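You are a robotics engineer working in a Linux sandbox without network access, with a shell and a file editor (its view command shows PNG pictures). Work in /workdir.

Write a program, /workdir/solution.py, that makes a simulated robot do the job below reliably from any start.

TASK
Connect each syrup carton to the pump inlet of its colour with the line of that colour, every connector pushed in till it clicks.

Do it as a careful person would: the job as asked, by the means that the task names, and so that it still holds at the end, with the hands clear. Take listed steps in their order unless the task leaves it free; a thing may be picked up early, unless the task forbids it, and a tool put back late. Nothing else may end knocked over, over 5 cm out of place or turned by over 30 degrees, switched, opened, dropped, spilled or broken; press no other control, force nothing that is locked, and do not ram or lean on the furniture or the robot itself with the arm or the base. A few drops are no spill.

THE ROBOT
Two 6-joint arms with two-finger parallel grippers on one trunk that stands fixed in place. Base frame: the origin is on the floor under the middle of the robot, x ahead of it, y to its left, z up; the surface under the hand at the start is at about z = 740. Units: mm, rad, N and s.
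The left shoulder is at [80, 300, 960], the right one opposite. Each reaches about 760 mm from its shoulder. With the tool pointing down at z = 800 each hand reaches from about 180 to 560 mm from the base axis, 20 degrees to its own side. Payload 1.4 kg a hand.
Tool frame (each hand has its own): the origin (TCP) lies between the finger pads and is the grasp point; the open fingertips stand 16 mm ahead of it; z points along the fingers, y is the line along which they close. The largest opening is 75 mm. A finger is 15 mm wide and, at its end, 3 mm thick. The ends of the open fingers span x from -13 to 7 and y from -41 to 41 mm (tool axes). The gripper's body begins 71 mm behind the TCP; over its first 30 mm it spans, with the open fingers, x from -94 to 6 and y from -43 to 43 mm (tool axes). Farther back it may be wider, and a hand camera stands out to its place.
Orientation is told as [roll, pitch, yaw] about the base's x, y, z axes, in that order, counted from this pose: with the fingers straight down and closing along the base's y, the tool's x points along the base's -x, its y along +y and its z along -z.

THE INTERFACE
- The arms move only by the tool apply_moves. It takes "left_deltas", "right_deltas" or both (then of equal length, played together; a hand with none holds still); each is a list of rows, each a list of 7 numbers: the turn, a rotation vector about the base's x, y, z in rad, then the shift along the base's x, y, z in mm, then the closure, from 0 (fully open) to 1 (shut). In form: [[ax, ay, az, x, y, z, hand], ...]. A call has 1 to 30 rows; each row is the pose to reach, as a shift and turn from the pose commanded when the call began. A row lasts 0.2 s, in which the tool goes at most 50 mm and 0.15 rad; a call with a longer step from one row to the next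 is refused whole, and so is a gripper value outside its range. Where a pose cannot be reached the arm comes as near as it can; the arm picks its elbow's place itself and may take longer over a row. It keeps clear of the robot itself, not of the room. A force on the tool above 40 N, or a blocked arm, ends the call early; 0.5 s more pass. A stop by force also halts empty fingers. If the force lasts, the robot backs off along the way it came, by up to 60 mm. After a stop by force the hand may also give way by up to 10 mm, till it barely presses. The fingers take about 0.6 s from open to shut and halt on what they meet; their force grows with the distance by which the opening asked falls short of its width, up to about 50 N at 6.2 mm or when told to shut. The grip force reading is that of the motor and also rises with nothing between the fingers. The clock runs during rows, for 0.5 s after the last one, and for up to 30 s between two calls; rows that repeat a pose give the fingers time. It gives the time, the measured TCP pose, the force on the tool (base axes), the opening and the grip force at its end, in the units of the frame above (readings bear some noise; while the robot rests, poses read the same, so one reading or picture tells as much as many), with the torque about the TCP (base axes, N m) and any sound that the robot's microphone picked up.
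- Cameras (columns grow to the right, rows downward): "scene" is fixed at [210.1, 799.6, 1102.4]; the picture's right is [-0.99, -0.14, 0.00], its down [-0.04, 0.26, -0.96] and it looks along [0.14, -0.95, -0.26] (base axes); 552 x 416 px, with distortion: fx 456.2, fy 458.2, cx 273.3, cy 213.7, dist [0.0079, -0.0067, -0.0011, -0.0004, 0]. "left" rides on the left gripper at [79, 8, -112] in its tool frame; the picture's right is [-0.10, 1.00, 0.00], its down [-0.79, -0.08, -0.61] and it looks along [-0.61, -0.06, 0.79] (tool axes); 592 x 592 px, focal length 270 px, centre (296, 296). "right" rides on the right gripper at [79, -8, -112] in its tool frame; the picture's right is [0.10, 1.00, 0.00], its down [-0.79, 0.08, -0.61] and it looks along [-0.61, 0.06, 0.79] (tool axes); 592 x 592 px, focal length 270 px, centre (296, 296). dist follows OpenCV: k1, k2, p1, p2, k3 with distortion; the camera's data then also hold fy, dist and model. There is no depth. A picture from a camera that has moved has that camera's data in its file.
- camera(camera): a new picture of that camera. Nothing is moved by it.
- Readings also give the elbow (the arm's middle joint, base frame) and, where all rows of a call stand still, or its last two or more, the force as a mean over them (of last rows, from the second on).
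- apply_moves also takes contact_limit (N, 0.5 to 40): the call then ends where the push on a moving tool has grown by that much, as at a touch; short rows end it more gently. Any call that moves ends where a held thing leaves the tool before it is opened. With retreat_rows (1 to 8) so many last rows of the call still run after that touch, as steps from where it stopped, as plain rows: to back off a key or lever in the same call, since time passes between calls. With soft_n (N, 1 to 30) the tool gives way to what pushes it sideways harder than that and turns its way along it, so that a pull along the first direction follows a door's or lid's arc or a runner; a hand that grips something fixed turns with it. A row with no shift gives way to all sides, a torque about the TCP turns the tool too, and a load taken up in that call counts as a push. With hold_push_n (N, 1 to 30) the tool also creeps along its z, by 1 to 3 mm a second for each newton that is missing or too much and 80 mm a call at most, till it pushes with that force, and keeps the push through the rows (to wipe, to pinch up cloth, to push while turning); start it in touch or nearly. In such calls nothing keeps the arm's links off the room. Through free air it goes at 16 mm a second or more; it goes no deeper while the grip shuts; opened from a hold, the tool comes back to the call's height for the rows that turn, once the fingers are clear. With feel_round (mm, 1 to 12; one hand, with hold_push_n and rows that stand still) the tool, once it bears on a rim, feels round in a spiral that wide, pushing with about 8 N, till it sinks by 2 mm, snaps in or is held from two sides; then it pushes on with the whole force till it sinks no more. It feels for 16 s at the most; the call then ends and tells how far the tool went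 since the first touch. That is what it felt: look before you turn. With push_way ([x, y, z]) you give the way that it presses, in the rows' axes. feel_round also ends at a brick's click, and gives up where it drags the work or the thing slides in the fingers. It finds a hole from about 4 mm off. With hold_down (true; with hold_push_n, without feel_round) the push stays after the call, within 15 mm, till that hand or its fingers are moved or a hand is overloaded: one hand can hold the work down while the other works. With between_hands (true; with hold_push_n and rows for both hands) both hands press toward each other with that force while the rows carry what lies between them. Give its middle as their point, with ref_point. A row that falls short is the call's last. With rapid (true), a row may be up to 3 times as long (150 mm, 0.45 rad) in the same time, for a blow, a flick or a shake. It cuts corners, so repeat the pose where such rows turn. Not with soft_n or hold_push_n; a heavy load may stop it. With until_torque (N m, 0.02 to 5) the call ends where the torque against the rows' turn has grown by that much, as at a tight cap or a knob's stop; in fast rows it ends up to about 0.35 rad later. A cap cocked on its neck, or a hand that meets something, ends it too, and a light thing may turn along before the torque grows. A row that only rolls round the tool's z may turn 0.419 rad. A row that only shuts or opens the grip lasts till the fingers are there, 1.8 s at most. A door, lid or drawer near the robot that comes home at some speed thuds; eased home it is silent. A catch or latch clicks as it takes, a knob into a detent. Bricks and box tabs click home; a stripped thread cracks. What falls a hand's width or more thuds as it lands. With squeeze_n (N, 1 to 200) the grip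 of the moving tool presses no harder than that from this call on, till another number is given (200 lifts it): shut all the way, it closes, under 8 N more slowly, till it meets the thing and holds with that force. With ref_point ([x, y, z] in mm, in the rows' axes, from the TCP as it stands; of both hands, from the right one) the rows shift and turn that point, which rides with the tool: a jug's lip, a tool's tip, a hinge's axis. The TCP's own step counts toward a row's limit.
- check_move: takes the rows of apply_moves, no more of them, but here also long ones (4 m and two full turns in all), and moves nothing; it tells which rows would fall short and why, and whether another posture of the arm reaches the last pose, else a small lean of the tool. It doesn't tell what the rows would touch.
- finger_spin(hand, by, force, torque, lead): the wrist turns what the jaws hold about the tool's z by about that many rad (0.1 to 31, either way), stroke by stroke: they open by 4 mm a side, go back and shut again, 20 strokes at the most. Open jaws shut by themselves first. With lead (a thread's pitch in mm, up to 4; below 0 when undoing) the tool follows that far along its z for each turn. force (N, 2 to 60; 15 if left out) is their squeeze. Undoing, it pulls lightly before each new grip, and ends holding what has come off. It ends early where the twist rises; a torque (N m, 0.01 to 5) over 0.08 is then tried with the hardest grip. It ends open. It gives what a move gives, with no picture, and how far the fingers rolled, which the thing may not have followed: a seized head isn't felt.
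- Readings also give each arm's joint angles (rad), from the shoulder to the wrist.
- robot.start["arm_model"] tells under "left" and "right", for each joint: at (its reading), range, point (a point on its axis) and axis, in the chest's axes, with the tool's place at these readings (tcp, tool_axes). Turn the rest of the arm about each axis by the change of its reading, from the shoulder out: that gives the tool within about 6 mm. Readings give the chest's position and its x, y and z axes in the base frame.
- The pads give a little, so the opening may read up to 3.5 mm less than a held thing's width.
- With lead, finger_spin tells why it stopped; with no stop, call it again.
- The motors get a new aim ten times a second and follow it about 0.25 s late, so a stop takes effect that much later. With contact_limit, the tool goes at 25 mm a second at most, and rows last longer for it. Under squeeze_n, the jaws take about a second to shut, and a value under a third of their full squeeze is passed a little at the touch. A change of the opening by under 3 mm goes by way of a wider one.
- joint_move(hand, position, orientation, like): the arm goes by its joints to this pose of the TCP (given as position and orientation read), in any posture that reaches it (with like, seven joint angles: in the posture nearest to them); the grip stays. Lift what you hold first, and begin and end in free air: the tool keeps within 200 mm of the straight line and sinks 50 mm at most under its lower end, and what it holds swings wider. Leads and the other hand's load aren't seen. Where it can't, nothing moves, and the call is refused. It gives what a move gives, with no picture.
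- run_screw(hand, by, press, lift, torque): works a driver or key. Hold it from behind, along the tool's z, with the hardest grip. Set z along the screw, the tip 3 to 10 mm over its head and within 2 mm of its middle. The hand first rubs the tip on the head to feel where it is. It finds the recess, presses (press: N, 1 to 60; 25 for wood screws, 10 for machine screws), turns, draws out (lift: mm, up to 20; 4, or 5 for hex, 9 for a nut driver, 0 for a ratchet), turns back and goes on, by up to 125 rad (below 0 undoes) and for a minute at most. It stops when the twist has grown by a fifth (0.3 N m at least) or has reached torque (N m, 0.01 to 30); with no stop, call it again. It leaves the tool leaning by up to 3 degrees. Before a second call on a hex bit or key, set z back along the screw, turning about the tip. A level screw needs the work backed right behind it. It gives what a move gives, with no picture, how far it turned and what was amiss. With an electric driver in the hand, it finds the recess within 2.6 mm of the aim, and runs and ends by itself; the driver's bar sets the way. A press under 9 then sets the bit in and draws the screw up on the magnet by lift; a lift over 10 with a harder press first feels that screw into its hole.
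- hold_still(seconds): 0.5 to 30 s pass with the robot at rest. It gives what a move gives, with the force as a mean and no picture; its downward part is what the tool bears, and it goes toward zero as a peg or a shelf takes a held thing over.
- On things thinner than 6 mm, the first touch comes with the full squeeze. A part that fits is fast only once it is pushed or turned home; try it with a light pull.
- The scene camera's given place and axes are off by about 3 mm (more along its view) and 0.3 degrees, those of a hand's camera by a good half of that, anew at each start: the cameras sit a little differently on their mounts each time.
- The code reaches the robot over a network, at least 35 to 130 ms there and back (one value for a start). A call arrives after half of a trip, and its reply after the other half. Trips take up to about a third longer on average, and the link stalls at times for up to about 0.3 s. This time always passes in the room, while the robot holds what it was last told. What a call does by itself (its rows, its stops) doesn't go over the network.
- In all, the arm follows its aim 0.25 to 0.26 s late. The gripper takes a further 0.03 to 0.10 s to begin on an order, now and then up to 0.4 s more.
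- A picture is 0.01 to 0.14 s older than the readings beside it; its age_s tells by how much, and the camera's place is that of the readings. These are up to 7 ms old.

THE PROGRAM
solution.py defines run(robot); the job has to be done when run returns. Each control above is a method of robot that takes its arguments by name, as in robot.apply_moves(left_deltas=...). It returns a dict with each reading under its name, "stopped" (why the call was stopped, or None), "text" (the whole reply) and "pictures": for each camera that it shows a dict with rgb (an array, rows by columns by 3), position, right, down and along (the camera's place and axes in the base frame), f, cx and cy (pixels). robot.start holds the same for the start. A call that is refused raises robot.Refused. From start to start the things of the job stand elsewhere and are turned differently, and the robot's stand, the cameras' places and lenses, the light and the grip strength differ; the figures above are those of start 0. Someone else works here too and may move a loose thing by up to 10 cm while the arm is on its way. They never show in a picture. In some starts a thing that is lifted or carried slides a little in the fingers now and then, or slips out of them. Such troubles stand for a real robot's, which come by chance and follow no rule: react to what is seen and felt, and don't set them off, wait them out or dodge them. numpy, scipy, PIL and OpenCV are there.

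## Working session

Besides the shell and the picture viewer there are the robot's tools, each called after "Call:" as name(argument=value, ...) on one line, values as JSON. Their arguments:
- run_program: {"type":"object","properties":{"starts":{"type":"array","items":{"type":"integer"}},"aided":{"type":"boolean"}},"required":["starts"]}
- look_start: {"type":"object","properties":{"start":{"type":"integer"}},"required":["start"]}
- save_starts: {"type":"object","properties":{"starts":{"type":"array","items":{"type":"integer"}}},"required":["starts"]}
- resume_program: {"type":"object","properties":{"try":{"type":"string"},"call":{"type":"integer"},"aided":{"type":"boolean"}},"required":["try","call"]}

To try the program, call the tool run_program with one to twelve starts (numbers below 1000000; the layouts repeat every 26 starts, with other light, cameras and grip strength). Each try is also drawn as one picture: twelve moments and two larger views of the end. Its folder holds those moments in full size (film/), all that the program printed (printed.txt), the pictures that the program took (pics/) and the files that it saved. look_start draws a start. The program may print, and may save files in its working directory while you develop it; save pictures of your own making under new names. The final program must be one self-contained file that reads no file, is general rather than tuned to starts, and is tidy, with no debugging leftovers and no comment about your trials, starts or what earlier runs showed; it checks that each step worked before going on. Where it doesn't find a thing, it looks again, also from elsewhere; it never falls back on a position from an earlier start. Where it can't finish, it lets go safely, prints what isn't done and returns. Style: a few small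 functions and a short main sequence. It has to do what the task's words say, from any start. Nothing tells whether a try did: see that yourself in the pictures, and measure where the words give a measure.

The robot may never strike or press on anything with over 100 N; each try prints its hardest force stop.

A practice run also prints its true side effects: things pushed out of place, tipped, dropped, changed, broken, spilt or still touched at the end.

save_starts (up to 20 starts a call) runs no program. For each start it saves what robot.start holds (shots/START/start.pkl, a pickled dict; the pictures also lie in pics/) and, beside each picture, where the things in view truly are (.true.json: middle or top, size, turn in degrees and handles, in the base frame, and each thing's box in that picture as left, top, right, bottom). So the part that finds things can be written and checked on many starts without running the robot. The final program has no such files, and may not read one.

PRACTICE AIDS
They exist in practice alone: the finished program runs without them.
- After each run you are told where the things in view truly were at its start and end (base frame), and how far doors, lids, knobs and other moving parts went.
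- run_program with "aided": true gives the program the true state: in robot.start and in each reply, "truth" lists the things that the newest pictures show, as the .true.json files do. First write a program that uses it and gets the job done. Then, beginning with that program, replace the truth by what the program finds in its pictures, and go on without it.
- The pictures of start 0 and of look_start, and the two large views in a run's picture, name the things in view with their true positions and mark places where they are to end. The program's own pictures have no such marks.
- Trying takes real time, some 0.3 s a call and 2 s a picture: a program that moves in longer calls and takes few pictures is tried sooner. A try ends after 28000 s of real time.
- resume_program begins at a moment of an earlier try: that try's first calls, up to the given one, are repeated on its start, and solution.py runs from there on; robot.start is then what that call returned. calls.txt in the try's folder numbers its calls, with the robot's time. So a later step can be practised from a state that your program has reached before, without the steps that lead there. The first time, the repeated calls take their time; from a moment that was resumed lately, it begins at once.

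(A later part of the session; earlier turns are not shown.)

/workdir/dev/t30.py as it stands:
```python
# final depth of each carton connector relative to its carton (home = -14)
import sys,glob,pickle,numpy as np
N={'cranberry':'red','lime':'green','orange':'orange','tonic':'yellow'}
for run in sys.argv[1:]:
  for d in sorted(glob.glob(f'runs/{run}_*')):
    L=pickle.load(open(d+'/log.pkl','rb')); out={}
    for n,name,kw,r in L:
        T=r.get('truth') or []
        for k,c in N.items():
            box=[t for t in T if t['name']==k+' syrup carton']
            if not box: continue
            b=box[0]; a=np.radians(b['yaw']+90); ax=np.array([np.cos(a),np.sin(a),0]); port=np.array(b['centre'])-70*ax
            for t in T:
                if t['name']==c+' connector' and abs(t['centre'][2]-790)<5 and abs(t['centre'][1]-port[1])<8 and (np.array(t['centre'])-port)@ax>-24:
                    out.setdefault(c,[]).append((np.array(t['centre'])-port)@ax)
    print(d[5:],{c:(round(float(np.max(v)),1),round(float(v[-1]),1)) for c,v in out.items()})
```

Call:
run_program(starts=[148,174,226,155,142,181,168,205], aided=true)

```text
start 148: the program ran to its end; ended at 519 s after 328 calls; force stops 0; side effects: none; picture: runs/037_start148/film.png
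truly, at the start (base frame, mm): red syrup line middle [318.0, 191.0, 744.0]; red connector middle [432.0, 184.0, 748.0], turned 65.0 degrees; red connector middle [396.0, 108.0, 748.0], turned 65.0 degrees; green syrup line middle [383.0, -142.0, 744.0]; green connector middle [489.0, -101.0, 748.0], turned 90.0 degrees; green connector middle [488.0, -185.0, 748.0], turned 90.0 degrees; orange syrup line middle [331.0, 26.0, 744.0]; orange connector middle [408.0, -57.0, 748.0], turned 65.0 degrees; orange connector middle [444.0, 19.0, 748.0], turned 65.0 degrees; yellow syrup line middle [287.0, -356.0, 744.0]; yellow connector middle [399.0, -336.0, 748.0], turned 122.0 degrees; yellow connector middle [355.0, -265.0, 748.0], turned 122.0 degrees; napkin caddy middle [467.0, 432.0, 758.0], turned -90.0 degrees; orange syrup carton middle [602.0, -253.0, 820.0], turned -90.0 degrees; cranberry syrup carton middle [602.0, 225.0, 820.0], turned -90.0 degrees; tonic syrup carton middle [602.0, -365.0, 820.0], turned -90.0 degrees
truly, at the end (base frame, mm): red syrup line middle [431.0, 89.0, 780.0]; red connector middle [518.0, 224.0, 790.0], turned 94.0 degrees; red connector middle [518.0, -42.0, 790.0], turned 89.0 degrees; green syrup line middle [415.0, 63.0, 771.0]; green connector middle [519.0, 114.0, 790.0], turned 91.0 degrees; green connector middle [518.0, 14.0, 790.0], turned 90.0 degrees; orange syrup line middle [414.0, -203.0, 769.0]; orange connector middle [518.0, -253.0, 789.0], turned 90.0 degrees; orange connector middle [518.0, -154.0, 789.0], turned 90.0 degrees; yellow syrup line middle [431.0, -231.0, 779.0]; yellow connector middle [519.0, -364.0, 790.0], turned 88.0 degrees; yellow connector middle [518.0, -99.0, 790.0], turned 92.0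 degrees; valve sleeve middle [322.0, -572.0, 760.0], turned 90.0 degrees; napkin caddy middle [467.0, 432.0, 758.0], turned -90.0 degrees; valve piston middle [427.0, -572.0, 768.0], turned 90.0 degrees; valve sleeve middle [322.0, -627.0, 760.0], turned 90.0 degrees
the green connector is not where it was seen
All eight connectors clicked in.

start 174: the program ran to its end; ended at 513 s after 319 calls; force stops 0; side effects: none; picture: runs/037_start174/film.png
truly, at the start (base frame, mm): red syrup line middle [318.0, 191.0, 744.0]; red connector middle [432.0, 184.0, 748.0], turned 65.0 degrees; red connector middle [396.0, 108.0, 748.0], turned 65.0 degrees; green syrup line middle [383.0, -142.0, 744.0]; green connector middle [489.0, -101.0, 748.0], turned 90.0 degrees; green connector middle [488.0, -185.0, 748.0], turned 90.0 degrees; orange syrup line middle [331.0, 26.0, 744.0]; orange connector middle [408.0, -57.0, 748.0], turned 65.0 degrees; orange connector middle [444.0, 19.0, 748.0], turned 65.0 degrees; yellow syrup line middle [287.0, -356.0, 744.0]; yellow connector middle [399.0, -336.0, 748.0], turned 122.0 degrees; yellow connector middle [355.0, -265.0, 748.0], turned 122.0 degrees; napkin caddy middle [467.0, 432.0, 758.0], turned -90.0 degrees; cranberry syrup carton middle [602.0, 225.0, 820.0], turned -90.0 degrees; orange syrup carton middle [602.0, -253.0, 820.0], turned -90.0 degrees; lime syrup carton middle [577.0, 110.0, 820.0], turned -89.0 degrees
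truly, at the end (base frame, mm): red syrup line middle [431.0, 90.0, 780.0]; red connector middle [518.0, 224.0, 790.0], turned 93.0 degrees; red connector middle [518.0, -42.0, 790.0], turned 89.0 degrees; green syrup line middle [415.0, 64.0, 771.0]; green connector middle [519.0, 114.0, 790.0], turned 91.0 degrees; green connector middle [518.0, 14.0, 790.0], turned 89.0 degrees; orange syrup line middle [415.0, -203.0, 770.0]; orange connector middle [519.0, -253.0, 789.0], turned 90.0 degrees; orange connector middle [518.0, -154.0, 790.0], turned 90.0 degrees; yellow syrup line middle [432.0, -230.0, 780.0]; yellow connector middle [519.0, -364.0, 790.0], turned 87.0 degrees; yellow connector middle [518.0, -98.0, 790.0], turned 91.0 degrees; valve sleeve middle [322.0, -572.0, 760.0], turned 90.0 degrees; napkin caddy middle [467.0, 432.0, 758.0], turned -90.0 degrees; valve piston middle [427.0, -572.0, 768.0], turned 90.0 degrees; valve sleeve middle [322.0, -627.0, 760.0], turned 90.0 degrees
All eight connectors clicked in.

start 226: the program ran to its end; ended at 498 s after 309 calls; force stops 0; side effects: none; picture: runs/037_start226/film.png
truly, at the start (base frame, mm): red syrup line middle [318.0, 191.0, 744.0]; red connector middle [432.0, 184.0, 748.0], turned 65.0 degrees; red connector middle [396.0, 108.0, 748.0], turned 65.0 degrees; green syrup line middle [383.0, -142.0, 744.0]; green connector middle [489.0, -101.0, 748.0], turned 90.0 degrees; green connector middle [488.0, -185.0, 748.0], turned 90.0 degrees; orange syrup line middle [331.0, 26.0, 744.0]; orange connector middle [408.0, -57.0, 748.0], turned 65.0 degrees; orange connector middle [444.0, 19.0, 748.0], turned 65.0 degrees; yellow syrup line middle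 [287.0, -356.0, 744.0]; yellow connector middle [399.0, -336.0, 748.0], turned 122.0 degrees; yellow connector middle [355.0, -265.0, 748.0], turned 122.0 degrees; napkin caddy middle [467.0, 432.0, 758.0], turned -90.0 degrees; orange syrup carton middle [602.0, -253.0, 820.0], turned -90.0 degrees; cranberry syrup carton middle [602.0, 225.0, 820.0], turned -90.0 degrees; tonic syrup carton middle [602.0, -365.0, 820.0], turned -90.0 degrees
truly, at the end (base frame, mm): red syrup line middle [432.0, 91.0, 780.0]; red connector middle [519.0, 224.0, 790.0], turned 93.0 degrees; red connector middle [518.0, -42.0, 790.0], turned 89.0 degrees; green syrup line middle [415.0, 64.0, 771.0]; green connector middle [519.0, 114.0, 790.0], turned 91.0 degrees; green connector middle [518.0, 14.0, 790.0], turned 90.0 degrees; orange syrup line middle [414.0, -203.0, 770.0]; orange connector middle [517.0, -254.0, 789.0], turned 90.0 degrees; orange connector middle [518.0, -154.0, 790.0], turned 90.0 degrees; yellow syrup line middle [431.0, -231.0, 779.0]; yellow connector middle [519.0, -364.0, 790.0], turned 87.0 degrees; yellow connector middle [518.0, -99.0, 790.0], turned 92.0 degrees; napkin caddy middle [467.0, 432.0, 758.0], turned -90.0 degrees; valve sleeve middle [322.0, -572.0, 760.0], turned 90.0 degrees; valve piston middle [427.0, -572.0, 768.0], turned 90.0 degrees; valve sleeve middle [322.0, -627.0, 760.0], turned 90.0 degrees
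All eight connectors clicked in.

start 155: the program ran to its end; ended at 554 s after 337 calls; force stops 0; side effects: none; picture: runs/037_start155/film.png
truly, at the start (base frame, mm): red syrup line middle [304.0, 210.0, 745.0]; red connector middle [419.0, 201.0, 748.0], turned 64.0 degrees; red connector middle [378.0, 125.0, 749.0], turned 64.0 degrees; green syrup line middle [301.0, -155.0, 746.0]; green connector middle [389.0, -74.0, 748.0], turned 114.0 degrees; green connector middle [409.0, -157.0, 748.0], turned 113.0 degrees; orange syrup line middle [365.0, 86.0, 744.0]; orange connector middle [443.0, 3.0, 748.0], turned 64.0 degrees; orange connector middle [479.0, 79.0, 748.0], turned 65.0 degrees; yellow syrup line middle [355.0, -260.0, 746.0]; yellow connector middle [440.0, -341.0, 748.0], turned 63.0 degrees; yellow connector middle [456.0, -276.0, 749.0], turned 58.0 degrees; napkin caddy middle [467.0, 432.0, 758.0], turned -90.0 degrees; cranberry syrup carton middle [602.0, 225.0, 820.0], turned -90.0 degrees; orange syrup carton middle [602.0, -253.0, 820.0], turned -90.0 degrees; lime syrup carton middle [602.0, 113.0, 820.0], turned -90.0 degrees
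truly, at the end (base frame, mm): red syrup line middle [431.0, 88.0, 780.0]; red connector middle [519.0, 224.0, 790.0], turned 93.0 degrees; red connector middle [518.0, -41.0, 790.0], turned 89.0 degrees; green syrup line middle [415.0, 64.0, 772.0]; green connector middle [519.0, 113.0, 790.0], turned 90.0 degrees; green connector middle [518.0, 14.0, 790.0], turned 90.0 degrees; orange syrup line middle [415.0, -201.0, 770.0]; orange connector middle [519.0, -252.0, 790.0], turned 88.0 degrees; orange connector middle [518.0, -154.0, 790.0], turned 90.0 degrees; yellow syrup line middle [435.0, -236.0, 781.0]; yellow connector middle [519.0, -375.0, 790.0], turned 87.0 degrees; yellow connector middle [518.0, -98.0, 790.0], turned 91.0 degrees; valve sleeve middle [322.0, -572.0, 760.0], turned 90.0 degrees; napkin caddy middle [467.0, 432.0, 758.0], turned -90.0 degrees; valve piston middle [427.0, -572.0, 768.0], turned 90.0 degrees; valve sleeve middle [322.0, -627.0, 760.0], turned 90.0 degrees
All eight connectors clicked in.

start 142: the program ran to its end; ended at 552 s after 342 calls; force stops 0; side effects: none; picture: runs/037_start142/film.png
truly, at the start (base frame, mm): red syrup line middle [341.0, 138.0, 746.0]; red connector middle [401.0, 228.0, 748.0], turned 123.0 degrees; red connector middle [448.0, 173.0, 749.0], turned 129.0 degrees; green syrup line middle [353.0, -44.0, 744.0]; green connector middle [461.0, -24.0, 748.0], turned 77.0 degrees; green connector middle [452.0, -104.0, 748.0], turned 80.0 degrees; orange syrup line middle [351.0, 79.0, 748.0]; orange connector middle [449.0, 45.0, 749.0], turned 93.0 degrees; orange connector middle [463.0, 109.0, 748.0], turned 88.0 degrees; yellow syrup line middle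 [330.0, -223.0, 744.0]; yellow connector middle [431.0, -276.0, 748.0], turned 84.0 degrees; yellow connector middle [440.0, -192.0, 748.0], turned 84.0 degrees; cranberry syrup carton middle [602.0, 275.0, 820.0], turned -90.0 degrees; napkin caddy middle [467.0, 482.0, 758.0], turned -90.0 degrees; orange syrup carton middle [602.0, -203.0, 820.0], turned -90.0 degrees; lime syrup carton middle [590.0, 157.0, 820.0], turned -95.0 degrees
truly, at the end (base frame, mm): red syrup line middle [432.0, 141.0, 780.0]; red connector middle [519.0, 274.0, 790.0], turned 93.0 degrees; red connector middle [518.0, 9.0, 790.0], turned 89.0 degrees; green syrup line middle [415.0, 108.0, 771.0]; green connector middle [519.0, 152.0, 790.0], turned 90.0 degrees; green connector middle [518.0, 64.0, 790.0], turned 90.0 degrees; orange syrup line middle [415.0, -152.0, 771.0]; orange connector middle [519.0, -203.0, 790.0], turned 90.0 degrees; orange connector middle [518.0, -104.0, 790.0], turned 89.0 degrees; yellow syrup line middle [432.0, -182.0, 780.0]; yellow connector middle [519.0, -314.0, 790.0], turned 88.0 degrees; yellow connector middle [518.0, -48.0, 790.0], turned 91.0 degrees; valve sleeve middle [322.0, -522.0, 760.0], turned 90.0 degrees; valve piston middle [427.0, -522.0, 768.0], turned 90.0 degrees; valve sleeve middle [322.0, -577.0, 760.0], turned 90.0 degrees; napkin caddy middle [467.0, 482.0, 758.0], turned -90.0 degrees
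All eight connectors clicked in.

start 181: the program ran to its end; ended at 550 s after 349 calls; force stops 0; side effects: none; picture: runs/037_start181/film.png
truly, at the start (base frame, mm): red syrup line middle [304.0, 210.0, 745.0]; red connector middle [419.0, 201.0, 748.0], turned 64.0 degrees; red connector middle [378.0, 125.0, 749.0], turned 64.0 degrees; green syrup line middle [301.0, -155.0, 746.0]; green connector middle [389.0, -74.0, 748.0], turned 114.0 degrees; green connector middle [409.0, -157.0, 748.0], turned 113.0 degrees; orange syrup line middle [365.0, 86.0, 744.0]; orange connector middle [443.0, 3.0, 748.0], turned 64.0 degrees; orange connector middle [479.0, 79.0, 748.0], turned 65.0 degrees; yellow syrup line middle [355.0, -260.0, 746.0]; yellow connector middle [440.0, -341.0, 748.0], turned 63.0 degrees; yellow connector middle [456.0, -276.0, 749.0], turned 58.0 degrees; napkin caddy middle [467.0, 432.0, 758.0], turned -90.0 degrees; cranberry syrup carton middle [602.0, 225.0, 820.0], turned -90.0 degrees; orange syrup carton middle [602.0, -253.0, 820.0], turned -90.0 degrees; lime syrup carton middle [602.0, 113.0, 820.0], turned -90.0 degrees
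truly, at the end (base frame, mm): red syrup line middle [432.0, 92.0, 780.0]; red connector middle [519.0, 225.0, 790.0], turned 92.0 degrees; red connector middle [518.0, -41.0, 790.0], turned 88.0 degrees; green syrup line middle [415.0, 63.0, 770.0]; green connector middle [519.0, 113.0, 790.0], turned 90.0 degrees; green connector middle [518.0, 14.0, 790.0], turned 90.0 degrees; orange syrup line middle [415.0, -203.0, 769.0]; orange connector middle [518.0, -253.0, 789.0], turned 90.0 degrees; orange connector middle [518.0, -154.0, 790.0], turned 90.0 degrees; yellow syrup line middle [434.0, -236.0, 780.0]; yellow connector middle [519.0, -374.0, 790.0], turned 87.0 degrees; yellow connector middle [518.0, -98.0, 790.0], turned 91.0 degrees; valve sleeve middle [322.0, -572.0, 760.0], turned 90.0 degrees; napkin caddy middle [467.0, 432.0, 758.0], turned -90.0 degrees; valve piston middle [427.0, -572.0, 768.0], turned 90.0 degrees; valve sleeve middle [322.0, -627.0, 760.0], turned 90.0 degrees
the green connector is not where it was seen
All eight connectors clicked in.

start 168: the program ran to its end; ended at 556 s after 349 calls; force stops 1, the hardest at 40 N; side effects: none; picture: runs/037_start168/film.png
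truly, at the start (base frame, mm): red syrup line middle [341.0, 138.0, 746.0]; red connector middle [401.0, 228.0, 748.0], turned 123.0 degrees; red connector middle [448.0, 173.0, 749.0], turned 129.0 degrees; green syrup line middle [353.0, -44.0, 744.0]; green connector middle [461.0, -24.0, 748.0], turned 77.0 degrees; green connector middle [452.0, -104.0, 748.0], turned 80.0 degrees; orange syrup line middle [351.0, 79.0, 748.0]; orange connector middle [449.0, 45.0, 749.0], turned 93.0 degrees; orange connector middle [463.0, 109.0, 748.0], turned 88.0 degrees; yellow syrup line middle [330.0, -223.0, 744.0]; yellow connector middle [431.0, -276.0, 748.0], turned 84.0 degrees; yellow connector middle [440.0, -192.0, 748.0], turned 84.0 degrees; valve sleeve middle [322.0, -522.0, 760.0], turned 90.0 degrees; valve sleeve middle [322.0, -577.0, 760.0], turned 90.0 degrees; valve piston middle [427.0, -522.0, 768.0], turned 90.0 degrees; valve sleeve middle [322.0, -632.0, 760.0], turned 90.0 degrees
truly, at the end (base frame, mm): red syrup line middle [432.0, 141.0, 779.0]; red connector middle [519.0, 274.0, 790.0], turned 92.0 degrees; red connector middle [518.0, 9.0, 790.0], turned 88.0 degrees; green syrup line middle [415.0, 110.0, 770.0]; green connector middle [519.0, 153.0, 789.0], turned 89.0 degrees; green connector middle [518.0, 64.0, 790.0], turned 90.0 degrees; orange syrup line middle [415.0, -153.0, 771.0]; orange connector middle [519.0, -203.0, 790.0], turned 90.0 degrees; orange connector middle [518.0, -104.0, 790.0], turned 90.0 degrees; yellow syrup line middle [431.0, -181.0, 780.0]; yellow connector middle [518.0, -314.0, 790.0], turned 87.0 degrees; yellow connector middle [518.0, -48.0, 790.0], turned 91.0 degrees; valve sleeve middle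 [322.0, -522.0, 760.0], turned 90.0 degrees; valve piston middle [427.0, -522.0, 768.0], turned 90.0 degrees; valve sleeve middle [322.0, -577.0, 760.0], turned 90.0 degrees; napkin caddy middle [467.0, 482.0, 758.0], turned -90.0 degrees
All eight connectors clicked in.

start 205: the program ran to its end; ended at 586 s after 376 calls; force stops 1, the hardest at 41 N; side effects: none; picture: runs/037_start205/film.png
truly, at the start (base frame, mm): red syrup line middle [255.0, 181.0, 743.0]; red connector middle [340.0, 257.0, 748.0], turned 110.0 degrees; red connector middle [369.0, 178.0, 748.0], turned 110.0 degrees; green syrup line middle [296.0, -84.0, 744.0]; green connector middle [379.0, -25.0, 748.0], turned 100.0 degrees; green connector middle [409.0, -75.0, 748.0], turned 115.0 degrees; orange syrup line middle [370.0, 73.0, 744.0]; orange connector middle [460.0, 3.0, 748.0], turned 74.0 degrees; orange connector middle [483.0, 84.0, 748.0], turned 74.0 degrees; yellow syrup line middle [270.0, -247.0, 743.0]; yellow connector middle [356.0, -307.0, 748.0], turned 77.0 degrees; yellow connector middle [374.0, -263.0, 748.0], turned 60.0 degrees; cranberry syrup carton middle [578.0, 276.0, 820.0], turned -90.0 degrees; napkin caddy middle [467.0, 482.0, 758.0], turned -90.0 degrees; orange syrup carton middle [602.0, -203.0, 820.0], turned -90.0 degrees; lime syrup carton middle [602.0, 152.0, 820.0], turned -90.0 degrees
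truly, at the end (base frame, mm): red syrup line middle [432.0, 142.0, 781.0]; red connector middle [519.0, 275.0, 790.0], turned 92.0 degrees; red connector middle [518.0, 9.0, 790.0], turned 89.0 degrees; green syrup line middle [415.0, 108.0, 771.0]; green connector middle [519.0, 152.0, 790.0], turned 90.0 degrees; green connector middle [518.0, 64.0, 790.0], turned 90.0 degrees; orange syrup line middle [414.0, -153.0, 770.0]; orange connector middle [518.0, -203.0, 789.0], turned 90.0 degrees; orange connector middle [518.0, -104.0, 790.0], turned 90.0 degrees; yellow syrup line middle [432.0, -181.0, 780.0]; yellow connector middle [519.0, -314.0, 790.0], turned 88.0 degrees; yellow connector middle [518.0, -48.0, 790.0], turned 91.0 degrees; valve sleeve middle [322.0, -522.0, 760.0], turned 90.0 degrees; valve piston middle [427.0, -522.0, 768.0], turned 90.0 degrees; valve sleeve middle [322.0, -577.0, 760.0], turned 90.0 degrees; napkin caddy middle [467.0, 482.0, 758.0], turned -90.0 degrees
All eight connectors clicked in.
```

```bash
cd /workdir; for d in runs/037_*; do echo "== $d plugged=$(grep -c PLUGGED $d/dev.txt)"; grep -E "FORCED|CROWDED|SETBACK|RELAY|OPEN|Error|slid in|fetch.*\] [59] |fetch.*False" $d/dev.txt | cut -c1-130 | sed 's/np.float64//' | head -12; grep -A12 CROWDED $d/dev.txt | grep shut | cut -c1-140; done; python3 dev/t30.py 037
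```

```text
== runs/037_start142 plugged=8
== runs/037_start148 plugged=8
[95] FORCED
[99]   CROWDED 13.75 18.0
[131] SETBACK the green connector is not where it was seen
[103]   shut [ 1.6  1.1  2.8 -0.2 -1.1 -0.2] t=162 p=[391.5 -52.9 759.9] F=[-1.1 -0.2  5.6] op=15.3
[115]   shut [-1.4  2.2 -1.5  0.2  0.2  0.4] t=184 p=[410.4 101.1 755.6] F=[1.4 0.4 3.3] op=15.6
== runs/037_start155 plugged=8
[95] fetch ('green', 'carton') right [29. 48.] 0 False [-184.1 -125.1  748.1] 40
[277]   slid in [0. 7. 0.]
== runs/037_start168 plugged=8
== runs/037_start174 plugged=8
[95] FORCED
[99]   CROWDED 12.75 18.0
[104]   shut [ 0.2  1.9 -0.3  0.1 -0.2  0.1] t=165 p=[390.8 -52.4 756.8] F=[-2.8 -1.1  5.8] op=15.6
[114]   shut [-0.3  0.6 -0.7 -0.   0.2  0.2] t=184 p=[417.8 105.6 756.4] F=[0.4 1.3 3.9] op=15.6
== runs/037_start181 plugged=8
[88] fetch ('green', 'carton') right [29. 48.] 0 False [-185.2 -123.8  747.9] 40
[107] SETBACK the green connector is not where it was seen
== runs/037_start205 plugged=8
[54] fetch ('red', 'carton') left [14. 29.] 0 False [-193.2  277.2  747.6] 20
== runs/037_start226 plugged=8
[86] FORCED
[90]   CROWDED 14.25 18.0
[95]   shut [ 0.7  0.6  4.  -0.8 -0.9 -0.3] t=151 p=[392.8 -54.4 761.1] F=[-2.  -1.3  8.5] op=15.4
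[106]   shut [ 0.2 -0.8 -0.5 -0.2 -0.3  0.1] t=172 p=[415.5 100.3 756.6] F=[-1.2  2.   7.2] op=15.6
037_start142 {'yellow': (-14.0, -14.0), 'red': (-14.0, -14.0), 'green': (-14.0, -14.0), 'orange': (-14.0, -14.0)}
037_start148 {'yellow': (-13.0, -13.0), 'red': (-15.0, -15.0), 'green': (-14.0, -14.0), 'orange': (-13.0, -13.0)}
037_start155 {'yellow': (-14.0, -14.0), 'red': (-14.0, -14.0), 'orange': (-14.0, -14.0), 'green': (-14.0, -14.0)}
037_start168 {'yellow': (-14.0, -14.0), 'red': (-14.0, -14.0), 'green': (-14.0, -14.0), 'orange': (-14.0, -14.0)}
037_start174 {'yellow': (-14.0, -14.0), 'red': (-14.0, -14.0), 'green': (-14.0, -14.0), 'orange': (-14.0, -14.0)}
037_start181 {'yellow': (-14.0, -14.0), 'red': (-13.0, -13.0), 'green': (-14.0, -14.0), 'orange': (-14.0, -15.0)}
037_start205 {'yellow': (-13.0, -14.0), 'red': (-14.0, -14.0), 'green': (-14.0, -14.0), 'orange': (-14.0, -14.0)}
037_start226 {'yellow': (-14.0, -14.0), 'red': (-14.0, -14.0), 'green': (-14.0, -14.0), 'orange': (-13.0, -13.0)}
```

```bash
cd /workdir && cp dev/p1_see.py dev/p1_037.py; cp dev/p3_job.py dev/p3_037.py; cat dev/final.sh; dev/final.sh; wc solution.py; python3 -c "import ast;ast.parse(open('solution.py').read())"
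```

```text
#!/bin/bash
# tidy build: strips the dev-only lines
cd /workdir; cat dev/p1_see.py dev/p2_arm.py dev/p3_job.py | grep -v '#D$' > ${1:-solution.py}; python3 -m py_compile ${1:-solution.py} && rm -rf __pycache__; grep -nE "\blog\(|\bsave\(|truth|tru\(" ${1:-solution.py}; wc -l ${1:-solution.py}
314:        light = np.log(view.at(places.reshape(len(changes), -1, 3)) + 0.06).reshape(places.shape)
1391 solution.py
 1391  8270 66024 solution.py
```

```bash
cd /workdir && cat solution.py | head -520
```

```text
"""Connects each syrup carton to the pump inlet of its colour with the line of that colour."""
import re

import cv2
import numpy as np
from scipy.optimize import least_squares
from scipy.spatial.transform import Rotation

# Sizes of the things, in mm.
TABLE = 740.0
PORT_Z = TABLE + 50
CARTON = 100.0                  # width of a carton
DISC = 21.0                     # radius of the coloured disc round a port
HOLE = 5.0                      # radius of its mouth
FLAT = 8.5                      # half width of a connector's octagonal body
HALF = 15.0                     # half length of that body
TIP = 26.0                      # from the body's middle to the end of the metal tip
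TAIL = 27.0                     # from the body's middle to the end of the hose ferrule

# Hue range, least saturation, and RGB weights that set the colour off from card and counter.
COLOURS = {
    'red': ((-14, 10), 0.45, (1.0, -1.85, 0.85)),
    'orange': ((12, 29.5), 0.5, (1.0, -1.5, 0.5)),
    'yellow': ((42, 62), 0.5, (-1.1, 2.1, -1.0)),
    'green': ((85, 145), 0.3, (-1.0, 1.0, 0.0)),
}
PORTS = [(colour, owner) for owner in ('pump', 'carton') for colour in COLOURS]
DOWN = np.diag([-1.0, 1.0, -1.0])
UP = np.array([0.0, 0.0, 1.0])
NEUTRAL = np.eye(3)
ANGLES = np.arange(48) * np.pi / 24
CORNERS = np.array([[x, np.cos(a), np.sin(a)] for x in (-1, 1) for a in (np.arange(8) + 0.5) * np.pi / 4])
BODY = CORNERS * [HALF, FLAT * 1.08, FLAT * 1.08]
FERRULE = CORNERS * [(TAIL - HALF) / 2 + 3, 6.2, 6.2] - [(TAIL + HALF) / 2 + 3, 0, 0]
NOSE = CORNERS * [(TIP - HALF) / 2, 5.0, 5.0] + [(TIP + HALF) / 2, 0, 0]


# ---------------------------------------------------------------- geometry

def turn(vector):
    return Rotation.from_rotvec(vector).as_matrix()


def rotvec(matrix):
    return Rotation.from_matrix(matrix).as_rotvec()


def level(heading):
    return turn(UP * heading)


def wrap(angle):
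    return (angle + np.pi) % (2 * np.pi) - np.pi


class Pose:
    """A place p and axes R."""

    def __init__(self, p, R):
        self.p, self.R = np.array(p, float), np.array(R, float)

    def __matmul__(self, other):
        return Pose(self.p + self.R @ other.p, self.R @ other.R)

    def __sub__(self, other):
        return np.r_[self.p - other.p, rotvec(self.R @ other.R.T)]

    def __add__(self, twist):
        return Pose(self.p + twist[:3], turn(twist[3:]) @ self.R)

    def inverse(self):
        return Pose(-self.R.T @ self.p, self.R.T)

    def shifted(self, shift):
        return Pose(self.p + shift, self.R)

    def points(self, local):
        return np.asarray(local) @ self.R.T + self.p

    @property
    def heading(self):
        """Direction of the x axis over the counter."""
        return np.arctan2(-self.R[0, 1], self.R[1, 1]) if abs(self.R[2, 0]) > 0.95 else np.arctan2(self.R[1, 0], self.R[0, 0])


def camera_pose(picture):
    axes = np.array([picture['right'], picture['down'], picture['along']]).T
    return Pose(picture['position'], Rotation.from_matrix(axes).as_matrix())


# ---------------------------------------------------------------- pictures

def hue_sat_value(rgb):
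    hsv = cv2.cvtColor(np.asarray(rgb, np.float32).reshape(1, -1, 3), cv2.COLOR_RGB2HSV).reshape(np.shape(rgb))
    return (hsv[..., 0] + 60) % 360 - 60, hsv[..., 1], hsv[..., 2]


def has_colour(rgb, colour):
    hue, sat, value = hue_sat_value(rgb)
    (low, high), least, _ = COLOURS[colour]
    if colour == 'orange':
        high = np.where(sat > 0.7, 38, high)
    return (hue > low) & (hue < high) & (sat > least) & (value > 0.08)


class View:
    """A hand camera's picture, white-balanced on the counter, and the place it was taken from."""

    def __init__(self, picture, pose, white=None):
        self.pose, self.f = pose, picture['f']
        self.centre = np.array([picture['cx'], picture['cy']]) - 0.5
        self.image = cv2.GaussianBlur(picture['rgb'].astype(np.float32), (0, 0), 0.6)
        self.white = self.counter_colour() if white is None else white
        self.image = (self.image / self.white).astype(np.float32)

    def counter_colour(self):
        rgb = self.at([370, 0, TABLE] + grid((6, 6, 0), (16, 41, 0)))
        rgb = rgb[(rgb.min(1) > 0.5 * rgb.max(1)) & (rgb.min(1) > 40) & (rgb.max(1) < 248)]
        if len(rgb) < 20:
            return np.full(3, 200.0)
        return np.median(rgb[rgb.sum(1) >= np.median(rgb.sum(1))], 0)

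    def project(self, points):
        local = (np.asarray(points) - self.pose.p) @ self.pose.R
        return local[..., :2] / np.maximum(local[..., 2:], 1) * self.f + self.centre

    def rays(self, pixels):
        """Sight lines in the camera's axes, scaled to unit depth."""
        pixels = np.asarray(pixels, float)
        return np.concatenate([(pixels - self.centre) / self.f, np.ones(pixels.shape[:-1] + (1,))], -1)

    def hit(self, pixels, point, normal):
        """Where the pixels' sight lines meet a plane."""
        rays = self.rays(pixels) @ self.pose.R.T
        return self.pose.p + rays * (((point - self.pose.p) @ normal) / (rays @ normal))[..., None]

    def depth(self, points):
        return (np.asarray(points) - self.pose.p) @ self.pose.R[:, 2]

    def sample(self, pixels):
        pixels = np.asarray(pixels, np.float32)
        rows = pixels.reshape(-1, pixels.shape[-2] if pixels.ndim > 2 else 1, 2)
        return cv2.remap(self.image, rows, None, cv2.INTER_LINEAR).reshape(pixels.shape[:-1] + (3,))

    def at(self, points):
        return self.sample(self.project(points))

    def edges(self, pixels, normals, reach, colour):
        """Where the colour ends along each outward normal: the pixels, which were found, and what lies beyond."""
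        steps = np.arange(-reach - 3, reach + 3.01, 0.5)
        rgb = self.sample(pixels[:, None] + normals[:, None] * steps[:, None])
        score, inside = rgb @ np.array(COLOURS[colour][2]), has_colour(rgb, colour)
        drop = score[:, 4:-8] + score[:, 5:-7] - score[:, 7:-5] - score[:, 8:-4]
        ends = inside[:, 1:-11] & ~inside[:, 12:]
        row, best = np.arange(len(pixels)), np.clip(np.argmax(drop * ends, 1), 2, drop.shape[1] - 3)
        near = np.maximum(np.stack([drop[row, best + k] for k in range(-2, 3)], 1), 0)
        found = ends[row, best] & (near[:, 2] >= 0.95 * near.max(1)) & (near[:, 2] > 0.02)
        weight = np.maximum(near - 0.5 * near[:, 2:3], 0) + 1e-9
        offset = steps[best + 6] + 0.5 * (weight @ np.arange(-2, 3)) / weight.sum(1)
        return pixels + normals * offset[:, None], found, rgb[row, best + 12]


def ring(port, radius):
    return port.points(np.stack([0 * ANGLES, np.cos(ANGLES), np.sin(ANGLES)], 1) * np.reshape(radius, (-1, 1)))


def hole_candidates(view, face):
    """Points on the plane x = face that look like a colourless spot in a coloured ring."""
    y, z = np.meshgrid(np.arange(-560, 560, 1.0), np.arange(PORT_Z - 60, PORT_Z + 60, 1.0))
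    points = np.stack([np.full_like(y, face), y, z], -1)
    flat = view.at(points)
    chroma = flat.max(2) - flat.min(2)
    core, soft = cv2.GaussianBlur(chroma, (0, 0), 1.2), cv2.GaussianBlur(chroma, (0, 0), 1.8)
    shifts = np.round(11 * np.stack([np.sin(ANGLES[::4]), np.cos(ANGLES[::4])], 1)).astype(int)
    around = np.sort([np.roll(soft, tuple(shift), (0, 1)) for shift in shifts], 0)[2]
    score = (around - core) / (around + 0.05)
    return points[(score == cv2.dilate(score, np.ones((15, 15)))) & (score > 0.25) & (around > 0.1)]


def fit_disc(view, port, colour, reach=8):
    """Fits an ellipse to a port's disc; gives the sight lines to its middle and rim, or None if it is partly hidden."""
    def radius(shape, angle):
        return shape[2] + shape[3] * np.cos(2 * angle) + shape[4] * np.sin(2 * angle)

    def misfit(shape):
        offset = rim - shape[:2]
        return np.r_[np.hypot(*offset.T) - radius(shape, np.arctan2(offset[:, 1], offset[:, 0])),
                     0.3 * shape[3:], 0.05 * shape[:2]]

    shape = np.array([0, 0, DISC, 0, 0.0])
    for search, tolerance in ((reach, 0.8), (3, 0.3)):
        middle = Pose(port.points([0, *shape[:2]]), port.R)
        pixels = view.project(ring(middle, radius(shape, ANGLES)))
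        normals = view.project(ring(middle, radius(shape, ANGLES) + 1)) - pixels
        scale = np.linalg.norm(normals, axis=1)
        pixels, found, beyond = view.edges(pixels, normals / scale[:, None], max(2, round(search * scale.mean())), colour)
        found &= beyond.max(1) > 0.17
        if found.sum() < 36:
            return None
        rim = port.inverse().points(view.hit(pixels[found], port.p, port.R[:, 0]))[:, 1:]
        shape = least_squares(misfit, shape, loss='cauchy', f_scale=tolerance).x
    good = np.abs(misfit(shape)[:-4]) * scale.mean() < 0.6
    if good.sum() < 45 or not 14 < shape[2] < 30 or np.hypot(*shape[3:]) > 0.2 * shape[2]:
        return None
    middle = port.points([0, *shape[:2]])
    owner = 'pump' if np.median(hue_sat_value(beyond[found])[1]) < 0.25 else 'carton'
    return {'key': (colour, owner), 'middle': view.rays(view.project(middle)), 'rim': view.rays(pixels[found][good]),
            'place': view.pose.p + (middle - view.pose.p) * DISC / shape[2], 'offset': np.hypot(*shape[:2])}


def find_discs(view, face):
    """The free ports in a picture, at most one for each colour and owner."""
    discs = {}
    for point in hole_candidates(view, face):
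        port = Pose(point, NEUTRAL)
        around, hole = view.at(ring(port, 11)), view.at(point)
        for colour in COLOURS:
            if has_colour(around, colour).mean() < 0.65 or hole.max() > 0.9 * np.median(around.max(1)):
                continue
            disc = fit_disc(view, port, colour)
            if disc and disc['offset'] < 2.5 and len(disc['rim']) > len(discs.get(disc['key'], {'rim': []})['rim']):
                discs[disc['key']] = disc
    return list(discs.values())


def grid(steps, counts):
    """All combinations of up to so many steps to either side."""
    axes = [np.arange(-count, count + 1) * step for step, count in zip(steps, counts)]
    return np.stack(np.meshgrid(*axes), -1).reshape(-1, len(axes))


def find_hole(view, port, colour):
    """The port shifted along its face to where its mouth is seen close by, or None."""
    shifts = grid((0, 0.25, 0.25), (0, 24, 24)) @ port.R.T
    inner, outer = (view.at(ring(port, HOLE + step)[::2] + shifts[:, None]) for step in (-1.0, 1.0))
    contrast = np.ptp(outer, axis=2) - np.ptp(inner, axis=2)
    best = np.argmax(np.sqrt(np.maximum(contrast, 0)).mean(1))
    found = port.shifted(shifts[best])
    around, within = view.at(ring(found, HOLE + 2)), view.at(ring(found, HOLE - 2.5))
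    clear = has_colour(around, colour) & (np.ptp(within, axis=1) < 0.4 * np.ptp(around, axis=1))
    return found if clear.mean() > 0.65 else None


def outline(view, connector):
    """Points on the visible outline of a connector's body, in its own axes, and their normals in the picture."""
    pixels = view.project(connector.points(BODY))
    hull = cv2.convexHull(pixels.astype(np.float32), returnPoints=False)[:, 0]
    points, normals = [], []
    for a, b in zip(hull, np.roll(hull, -1)):
        side = pixels[b] - pixels[a]
        length = np.linalg.norm(side)
        shares = np.arange(0.5, min(12, int(length / 2.5))) / max(1, min(12, int(length / 2.5)))
        points += [BODY[a] + (BODY[b] - BODY[a]) * (0.1 + 0.8 * share) for share in shares]
        normals += [np.array([side[1], -side[0]]) / (length + 1e-9)] * len(shares)
    if not points:
        return np.zeros((0, 3)), np.zeros((0, 2))
    nearer = FERRULE if (view.pose.p - connector.p) @ connector.R[:, 0] < 0 else NOSE
    cover = cv2.convexHull(view.project(connector.points(nearer)).astype(np.float32))
    clear = [cv2.pointPolygonTest(cover, (float(u), float(v)), False) < 0 for u, v in view.project(connector.points(points))]
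    return np.array(points)[clear], np.array(normals)[clear]


def fit_connector(views, colour, guess, spread, reaches=(5, 2.5, 1.5), darkest=0.0):
    """Fits a connector's pose to its outline; spread is the guess's doubt along and about its own axes.

    Gives the pose and the share of the outline that agrees with it."""
    def moved(change):
        return guess @ Pose(change[:3], turn(change[3:]))

    def misfit(change):
        pose = moved(change)
        return np.concatenate([((view.project(pose.points(points)) - pixels) * normals).sum(1) / 0.7
                               for view, points, pixels, normals in seen])

    def cost(change):
        error = misfit(change)
        return np.r_[np.sign(error) * soft * np.sqrt(np.log1p((error / soft) ** 2)), change / spread]

    change = np.zeros(6)
    for reach in reaches:
        pose, seen, total = moved(change), [], 0
        for view in views:
            points, normals = outline(view, pose)
            if len(points):
                search = max(2, round(reach * view.f / max(view.depth(pose.p), 40)))
                pixels, found, beyond = view.edges(view.project(pose.points(points)), normals, search, colour)
                found &= beyond.max(1) > darkest
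                seen.append((view, points[found], pixels[found], normals[found]))
                total += len(points)
        if sum(len(part[1]) for part in seen) < 8:
            return pose, 0.0
        soft = max(0.8, 0.6 * reach)
        change = least_squares(cost, change, x_scale=spread).x
    return moved(change), (np.abs(misfit(change)) < 1.5).sum() / total


def octagon(x, radius, faces):
    """Points along some sides of a connector's cross-section at x, and their outward normals."""
    normals = np.array([[[0, np.sin(k * np.pi / 4), np.cos(k * np.pi / 4)]] * 5 for k in faces])
    along = np.cross(normals, [1, 0, 0]) * np.linspace(-0.33, 0.33, 5)[:, None]
    return [x, 0, 0] + radius * (normals + along), normals


def fit_held(view, guess):
    """Finds the connector between the fingers, seen from behind; gives its pose and how clear its edges are."""
    points, normals = map(np.vstack, zip(octagon(0, FLAT - 0.2, range(8)), octagon(2 * HALF, FLAT - 0.2, range(-1, 2)),
                                         octagon(HALF - TAIL, 4.1, range(-2, 3))))
    probes = np.stack([points - 0.6 * normals, points + 0.6 * normals])
    rear, best = guess @ Pose([-HALF, 0, 0], NEUTRAL), np.zeros(3)
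    for steps, counts in (((0.5, 0.5, 0.035), (7, 16, 6)), ((0.15, 0.15, 0.008), (4, 4, 5))):
        changes = best + grid(steps, counts)        # sideways, up, nose down
        shifts = np.pad(changes[:, :2], ((0, 0), (1, 0)))[:, None, None, None]
        places = rear.points(np.einsum('cij,wskj->cwski', turn(changes[:, 2:] * [0, 1, 0]), probes) + shifts)
        light = np.log(view.at(places.reshape(len(changes), -1, 3)) + 0.06).reshape(places.shape)
        edges = np.tanh(1.6 * np.linalg.norm(np.median(light[:, 0] - light[:, 1], 2), axis=2))
        back, ahead = view.project(places[:, 0, [0, 9], 2])[..., 1].T
        edges[(ahead - back) * view.depth(rear.p) / view.f < 2.2, 8:11] = 0.3     # the rear edge must not count twice
        clarity = edges.mean(1)
        winner = np.argmax(clarity - 0.02 * np.linalg.norm(changes / [3, 2, 0.035], axis=1))
        best = changes[winner]
    return rear @ Pose([0, *best[:2]], turn([0, best[2], 0])) @ Pose([HALF, 0, 0], NEUTRAL), clarity[winner]


def hose_behind(view, connector, colour):
    """How much more a hose shows behind the ferrule than ahead of the tip, from -1 to 1."""
    def share(sign):
        spots = [[[sign * (TAIL + x), y, 0] for y in (-5, -2.5, 0, 2.5, 5)] for x in (3, 6, 9, 12)]
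        return has_colour(view.at(connector.points(spots)), colour).any(1).mean()
    return share(-1) - share(1)


def shape_score(view, connector, colour):
    """How well a connector so placed explains the colour's patch."""
    points, normals = outline(view, connector)
    if len(points) < 4:
        return 0.0
    pixels, margin = view.project(connector.points(points)), 2.5 * view.f / view.depth(connector.p)
    inner, outer = view.sample(pixels - normals * margin), view.sample(pixels + normals * margin)
    ferrule = view.at(connector.points([[-HALF - 7, 0, 3], [-HALF - 9, 0, 3]]))
    return (has_colour(inner, colour).mean() - has_colour(outer, colour).mean()
            - 0.1 * has_colour(ferrule, colour).mean() + 0.15 * hose_behind(view, connector, colour))


def find_connectors(view, colour, face):
    """The connectors of a colour that lie on the counter short of x = face, as (pose, quality)."""
    mask = cv2.morphologyEx(has_colour(view.image, colour).astype(np.uint8), cv2.MORPH_CLOSE, np.ones((3, 3)))
    width = cv2.GaussianBlur(cv2.distanceTransform(np.pad(mask, 1), cv2.DIST_L2, 5)[1:-1, 1:-1], (0, 0), 1.0)
    rows, columns = np.nonzero((width == cv2.dilate(width, np.ones((7, 7)))) & (width > 2.2))
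    places = view.hit(np.stack([columns, rows], 1), UP * (TABLE + FLAT), UP)
    depths = view.depth(places)
    radii = width[rows, columns] * depths / view.f
    found = []
    for k in np.argsort(-radii):
        if not (5 < radii[k] < 14 and 50 < depths[k] < 520 and 150 < places[k, 0] < face - 5):
            continue
        if any(np.linalg.norm(places[k] - pose.p) < 16 for pose, _ in found):
            continue
        guesses = [Pose(places[k], level(a)) @ Pose([along, 0, 0], NEUTRAL) for a in ANGLES[::2] for along in (-5, 0, 5)]
        guess = max(guesses, key=lambda pose: shape_score(view, pose, colour))
        pose, quality = fit_connector([view], colour, guess, np.array([6, 6, 1.0, 0.1, 0.04, 0.3]))
        hose = hose_behind(view, pose, colour)
        if hose + 0.3 * np.cos(pose.heading) < 0:
            pose = Pose(pose.p, pose.R @ level(np.pi))
        if quality > 0.5 and all(np.linalg.norm(pose.p - other.p) > 14 for other, _ in found):
            found.append((pose, quality - 0.3 * (abs(hose) < 0.3)))
    return found


def room_beside(view, connector, colour):
    """How far from a connector's axis another line lies where the fingers come down, to its right and its left."""
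    offsets = np.arange(9.0, 41.0)
    rgb = view.at(connector.points([[[[x, side * y, 4 - FLAT] for x in range(-20, 1, 2)] for y in offsets] for side in (-1, 1)]))
    foreign = np.any([has_colour(rgb, other) for other in COLOURS if other != colour], 0)
    taken = (foreign[:, :-2] & foreign[:, 1:-1] & foreign[:, 2:]).sum(2) > 1
    return np.where(taken.any(1), offsets[taken.argmax(1)], offsets[-1])


def pieces(view, colour, other, middle, reach):
    """Into how many pieces a line is cut by another that lies over it, on the counter round a point."""
    rgb = view.at([*middle[:2], TABLE + 4] + grid((1, 1, 0), (reach, reach, 0)).reshape(2 * reach + 1, -1, 3))
    own, foreign = (cv2.morphologyEx(has_colour(rgb, name).astype(np.uint8), cv2.MORPH_OPEN, np.ones((2, 2)))
                    for name in (colour, other))
    _, labels, stats, _ = cv2.connectedComponentsWithStats(own)
    met = np.unique(labels[(cv2.dilate(foreign, np.ones((9, 9))) & own) > 0])
    return int((stats[met, cv2.CC_STAT_AREA] > 40).sum())


# ---------------------------------------------------------------- arm model and map of the ports

JOINTS = [0, 1, 3, 4, 5, 6]
FAULTS = 21


class Chain:
    """An arm's kinematics, from the model that the robot gives."""

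    def __init__(self, start, side):
        model, chest = start['arm_model'][side], np.array(start['chest position'])
        self.home = np.array(model['at'])[JOINTS]
        self.limits = np.array(model['range'])[JOINTS]
        self.limits[2, 0] = 0.45    # keeps the elbow bent
        self.pivots = np.array(model['point'])[JOINTS] + chest
        axes = np.array(model['axis'])[JOINTS]
        self.axes = axes / np.linalg.norm(axes, axis=1)[:, None]
        self.tool = Pose(model['tcp'] + chest, Rotation.from_matrix(np.array(model['tool_axes']).T).as_matrix())

    def forward(self, joints):
        """The tool's pose and the Jacobian."""
        link, pivots, axes = Pose(np.zeros(3), NEUTRAL), [], []
        for pivot, axis, R in zip(self.pivots, self.axes, turn(self.axes * (joints - self.home)[:, None])):
            pivots.append(link.points(pivot))
            axes.append(link.R @ axis)
            link = link @ Pose(pivot - R @ pivot, R)
        tool = link @ self.tool
        return tool, np.vstack([np.cross(axes, tool.p - np.array(pivots)).T, np.transpose(axes)])

    def solve(self, pose, joints):
        for _ in range(40):
            tool, jacobian = self.forward(joints)
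            step = np.linalg.lstsq(jacobian, pose - tool, rcond=None)[0]
            joints = joints + step / max(1.0, np.abs(step).max() / 0.3)
            if np.abs(step).max() < 1e-5:
                break
        return joints

    def faults(self, joints):
        """How the tool is displaced by a typical amount of each fault: joint offsets, sag, base and camera mount."""
        tool, jacobian = self.forward(joints)
        zero, unit = np.zeros((3, 3)), np.eye(3)
        return np.hstack([0.035 * jacobian, (jacobian * jacobian[2] / 400 * 0.02)[:, 1:4],
                          7 * np.vstack([unit, zero]), 0.012 * np.vstack([np.cross(unit, tool.p - self.pivots[0]).T, unit]),
                          2 * np.vstack([tool.R, zero]), 0.004 * np.vstack([zero, tool.R])])


class Map:
    """A Kalman filter over both arms' faults and each port's x, y and heading."""

    JITTER = np.array([0.6, 0.6, 0.6, 0.003, 0.003, 0.003])

    def __init__(self):
        size = 2 * FAULTS + 3 * len(PORTS)
        self.mean, self.cov, self.sightings = np.zeros(size), np.eye(size), dict.fromkeys(PORTS, 0)
        self.plugged, self.jammed = set(), set()    # the ports that hold a connector, and those of them that gave no click
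        self.knocked = set()                        # those whose connector a finger has leant on
        self.lines = {}                             # the y about which each line's loose ends lie
        self.fumbles = 0                            # failed grips in a row; each is followed by another stance
        for key in PORTS:
            self.loosen(key, 80)
        inlets = [self.slot(key).start for key in PORTS if key[1] == 'pump']
        self.cov[np.ix_(inlets, inlets)] = 80.0 ** 2 + 0.01 * np.eye(len(inlets))

    @staticmethod
    def slot(key):
        if key in PORTS:
            return slice(2 * FAULTS + 3 * PORTS.index(key), 2 * FAULTS + 3 * PORTS.index(key) + 3)
        return slice(0, FAULTS) if key == 'left' else slice(FAULTS, 2 * FAULTS)

    def loosen(self, key, doubt):
        """Allows for a port having moved by about so many mm."""
        slot = self.slot(key)
        self.cov[slot], self.cov[:, slot] = 0, 0
        self.cov[slot, slot] = np.diag([doubt, doubt, 0.1 if key[1] == 'carton' else 1e-4]) ** 2

    def port(self, key, state=None):
        """A port's mouth, with its x axis pointing inward."""
        x, y, heading = (self.mean if state is None else state)[self.slot(key)]
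        return Pose([x, y, PORT_Z], level(heading))

    def face(self):
        """The x of the pump's front."""
        return self.port(PORTS[0]).p[0] if any(self.sightings[key] for key in PORTS[:4]) else 505.0

    def middle(self):
        """The y of the pump's middle."""
        return np.mean([self.port(key).p[1] for key in PORTS[:4]])

    def place(self, key, port):
        """Notes where a carton's port has got to."""
        if key[1] == 'carton':
            self.loosen(key, 3)
            self.mean[self.slot(key)] = *port.p[:2], port.heading

    def misfit(self, disc, camera, port):
        """The errors of a disc's middle and of its rim, in units of their noise."""
        local = camera.inverse() @ port
        middle, rim = disc['middle'], disc['rim']
        reach = local.p @ local.R[:, 0]
        spokes = rim * (reach / (rim @ local.R[:, 0]))[:, None] - middle * reach / (middle @ local.R[:, 0])
        return np.r_[(local.p[:2] / local.p[2] - middle[:2]) / 0.0012,
                     (np.linalg.norm(spokes, axis=1) - DISC) / local.p[2] / 0.003]

    def update(self, side, faults, tool, mount, discs):
        """Learns from the discs seen with the tool read at that pose; gives the camera's true pose."""
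        for disc in discs:
            if not self.sightings[disc['key']]:
                inlet = disc['key'][1] == 'pump'
                if inlet and not any(self.sightings[key] for key in PORTS[:4]):
                    self.mean[[self.slot(key).start for key in PORTS[:4]]] = disc['place'][0]
                self.mean[self.slot(disc['key'])][inlet:2] = disc['place'][inlet:2]
            self.sightings[disc['key']] += 1
        size = len(self.mean)
        to_twist = np.zeros((6, size + 6))
        to_twist[:, self.slot(side)], to_twist[:, size:] = faults, np.diag(self.JITTER)
        prior, weight = np.r_[self.mean, np.zeros(6)], np.eye(size + 6)
        weight[:size, :size] = np.linalg.inv(self.cov)
        state = prior.copy()
        for _ in range(4):
            normal, gradient = weight.copy(), weight @ (state - prior)
            for disc in discs:
                error, slope = self.linearise(disc, tool, mount, to_twist, state)
                normal += slope.T @ slope
                gradient += slope.T @ error
            state -= np.linalg.solve(normal, gradient)
        self.mean, self.cov = state[:size], np.linalg.inv(normal)[:size, :size]
        return (tool + to_twist @ state) @ mount

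    def linearise(self, disc, tool, mount, to_twist, state):
        def error(values):
            return self.misfit(disc, (tool + values[:6]) @ mount, Pose([*values[6:8], PORT_Z], level(values[8])))
```

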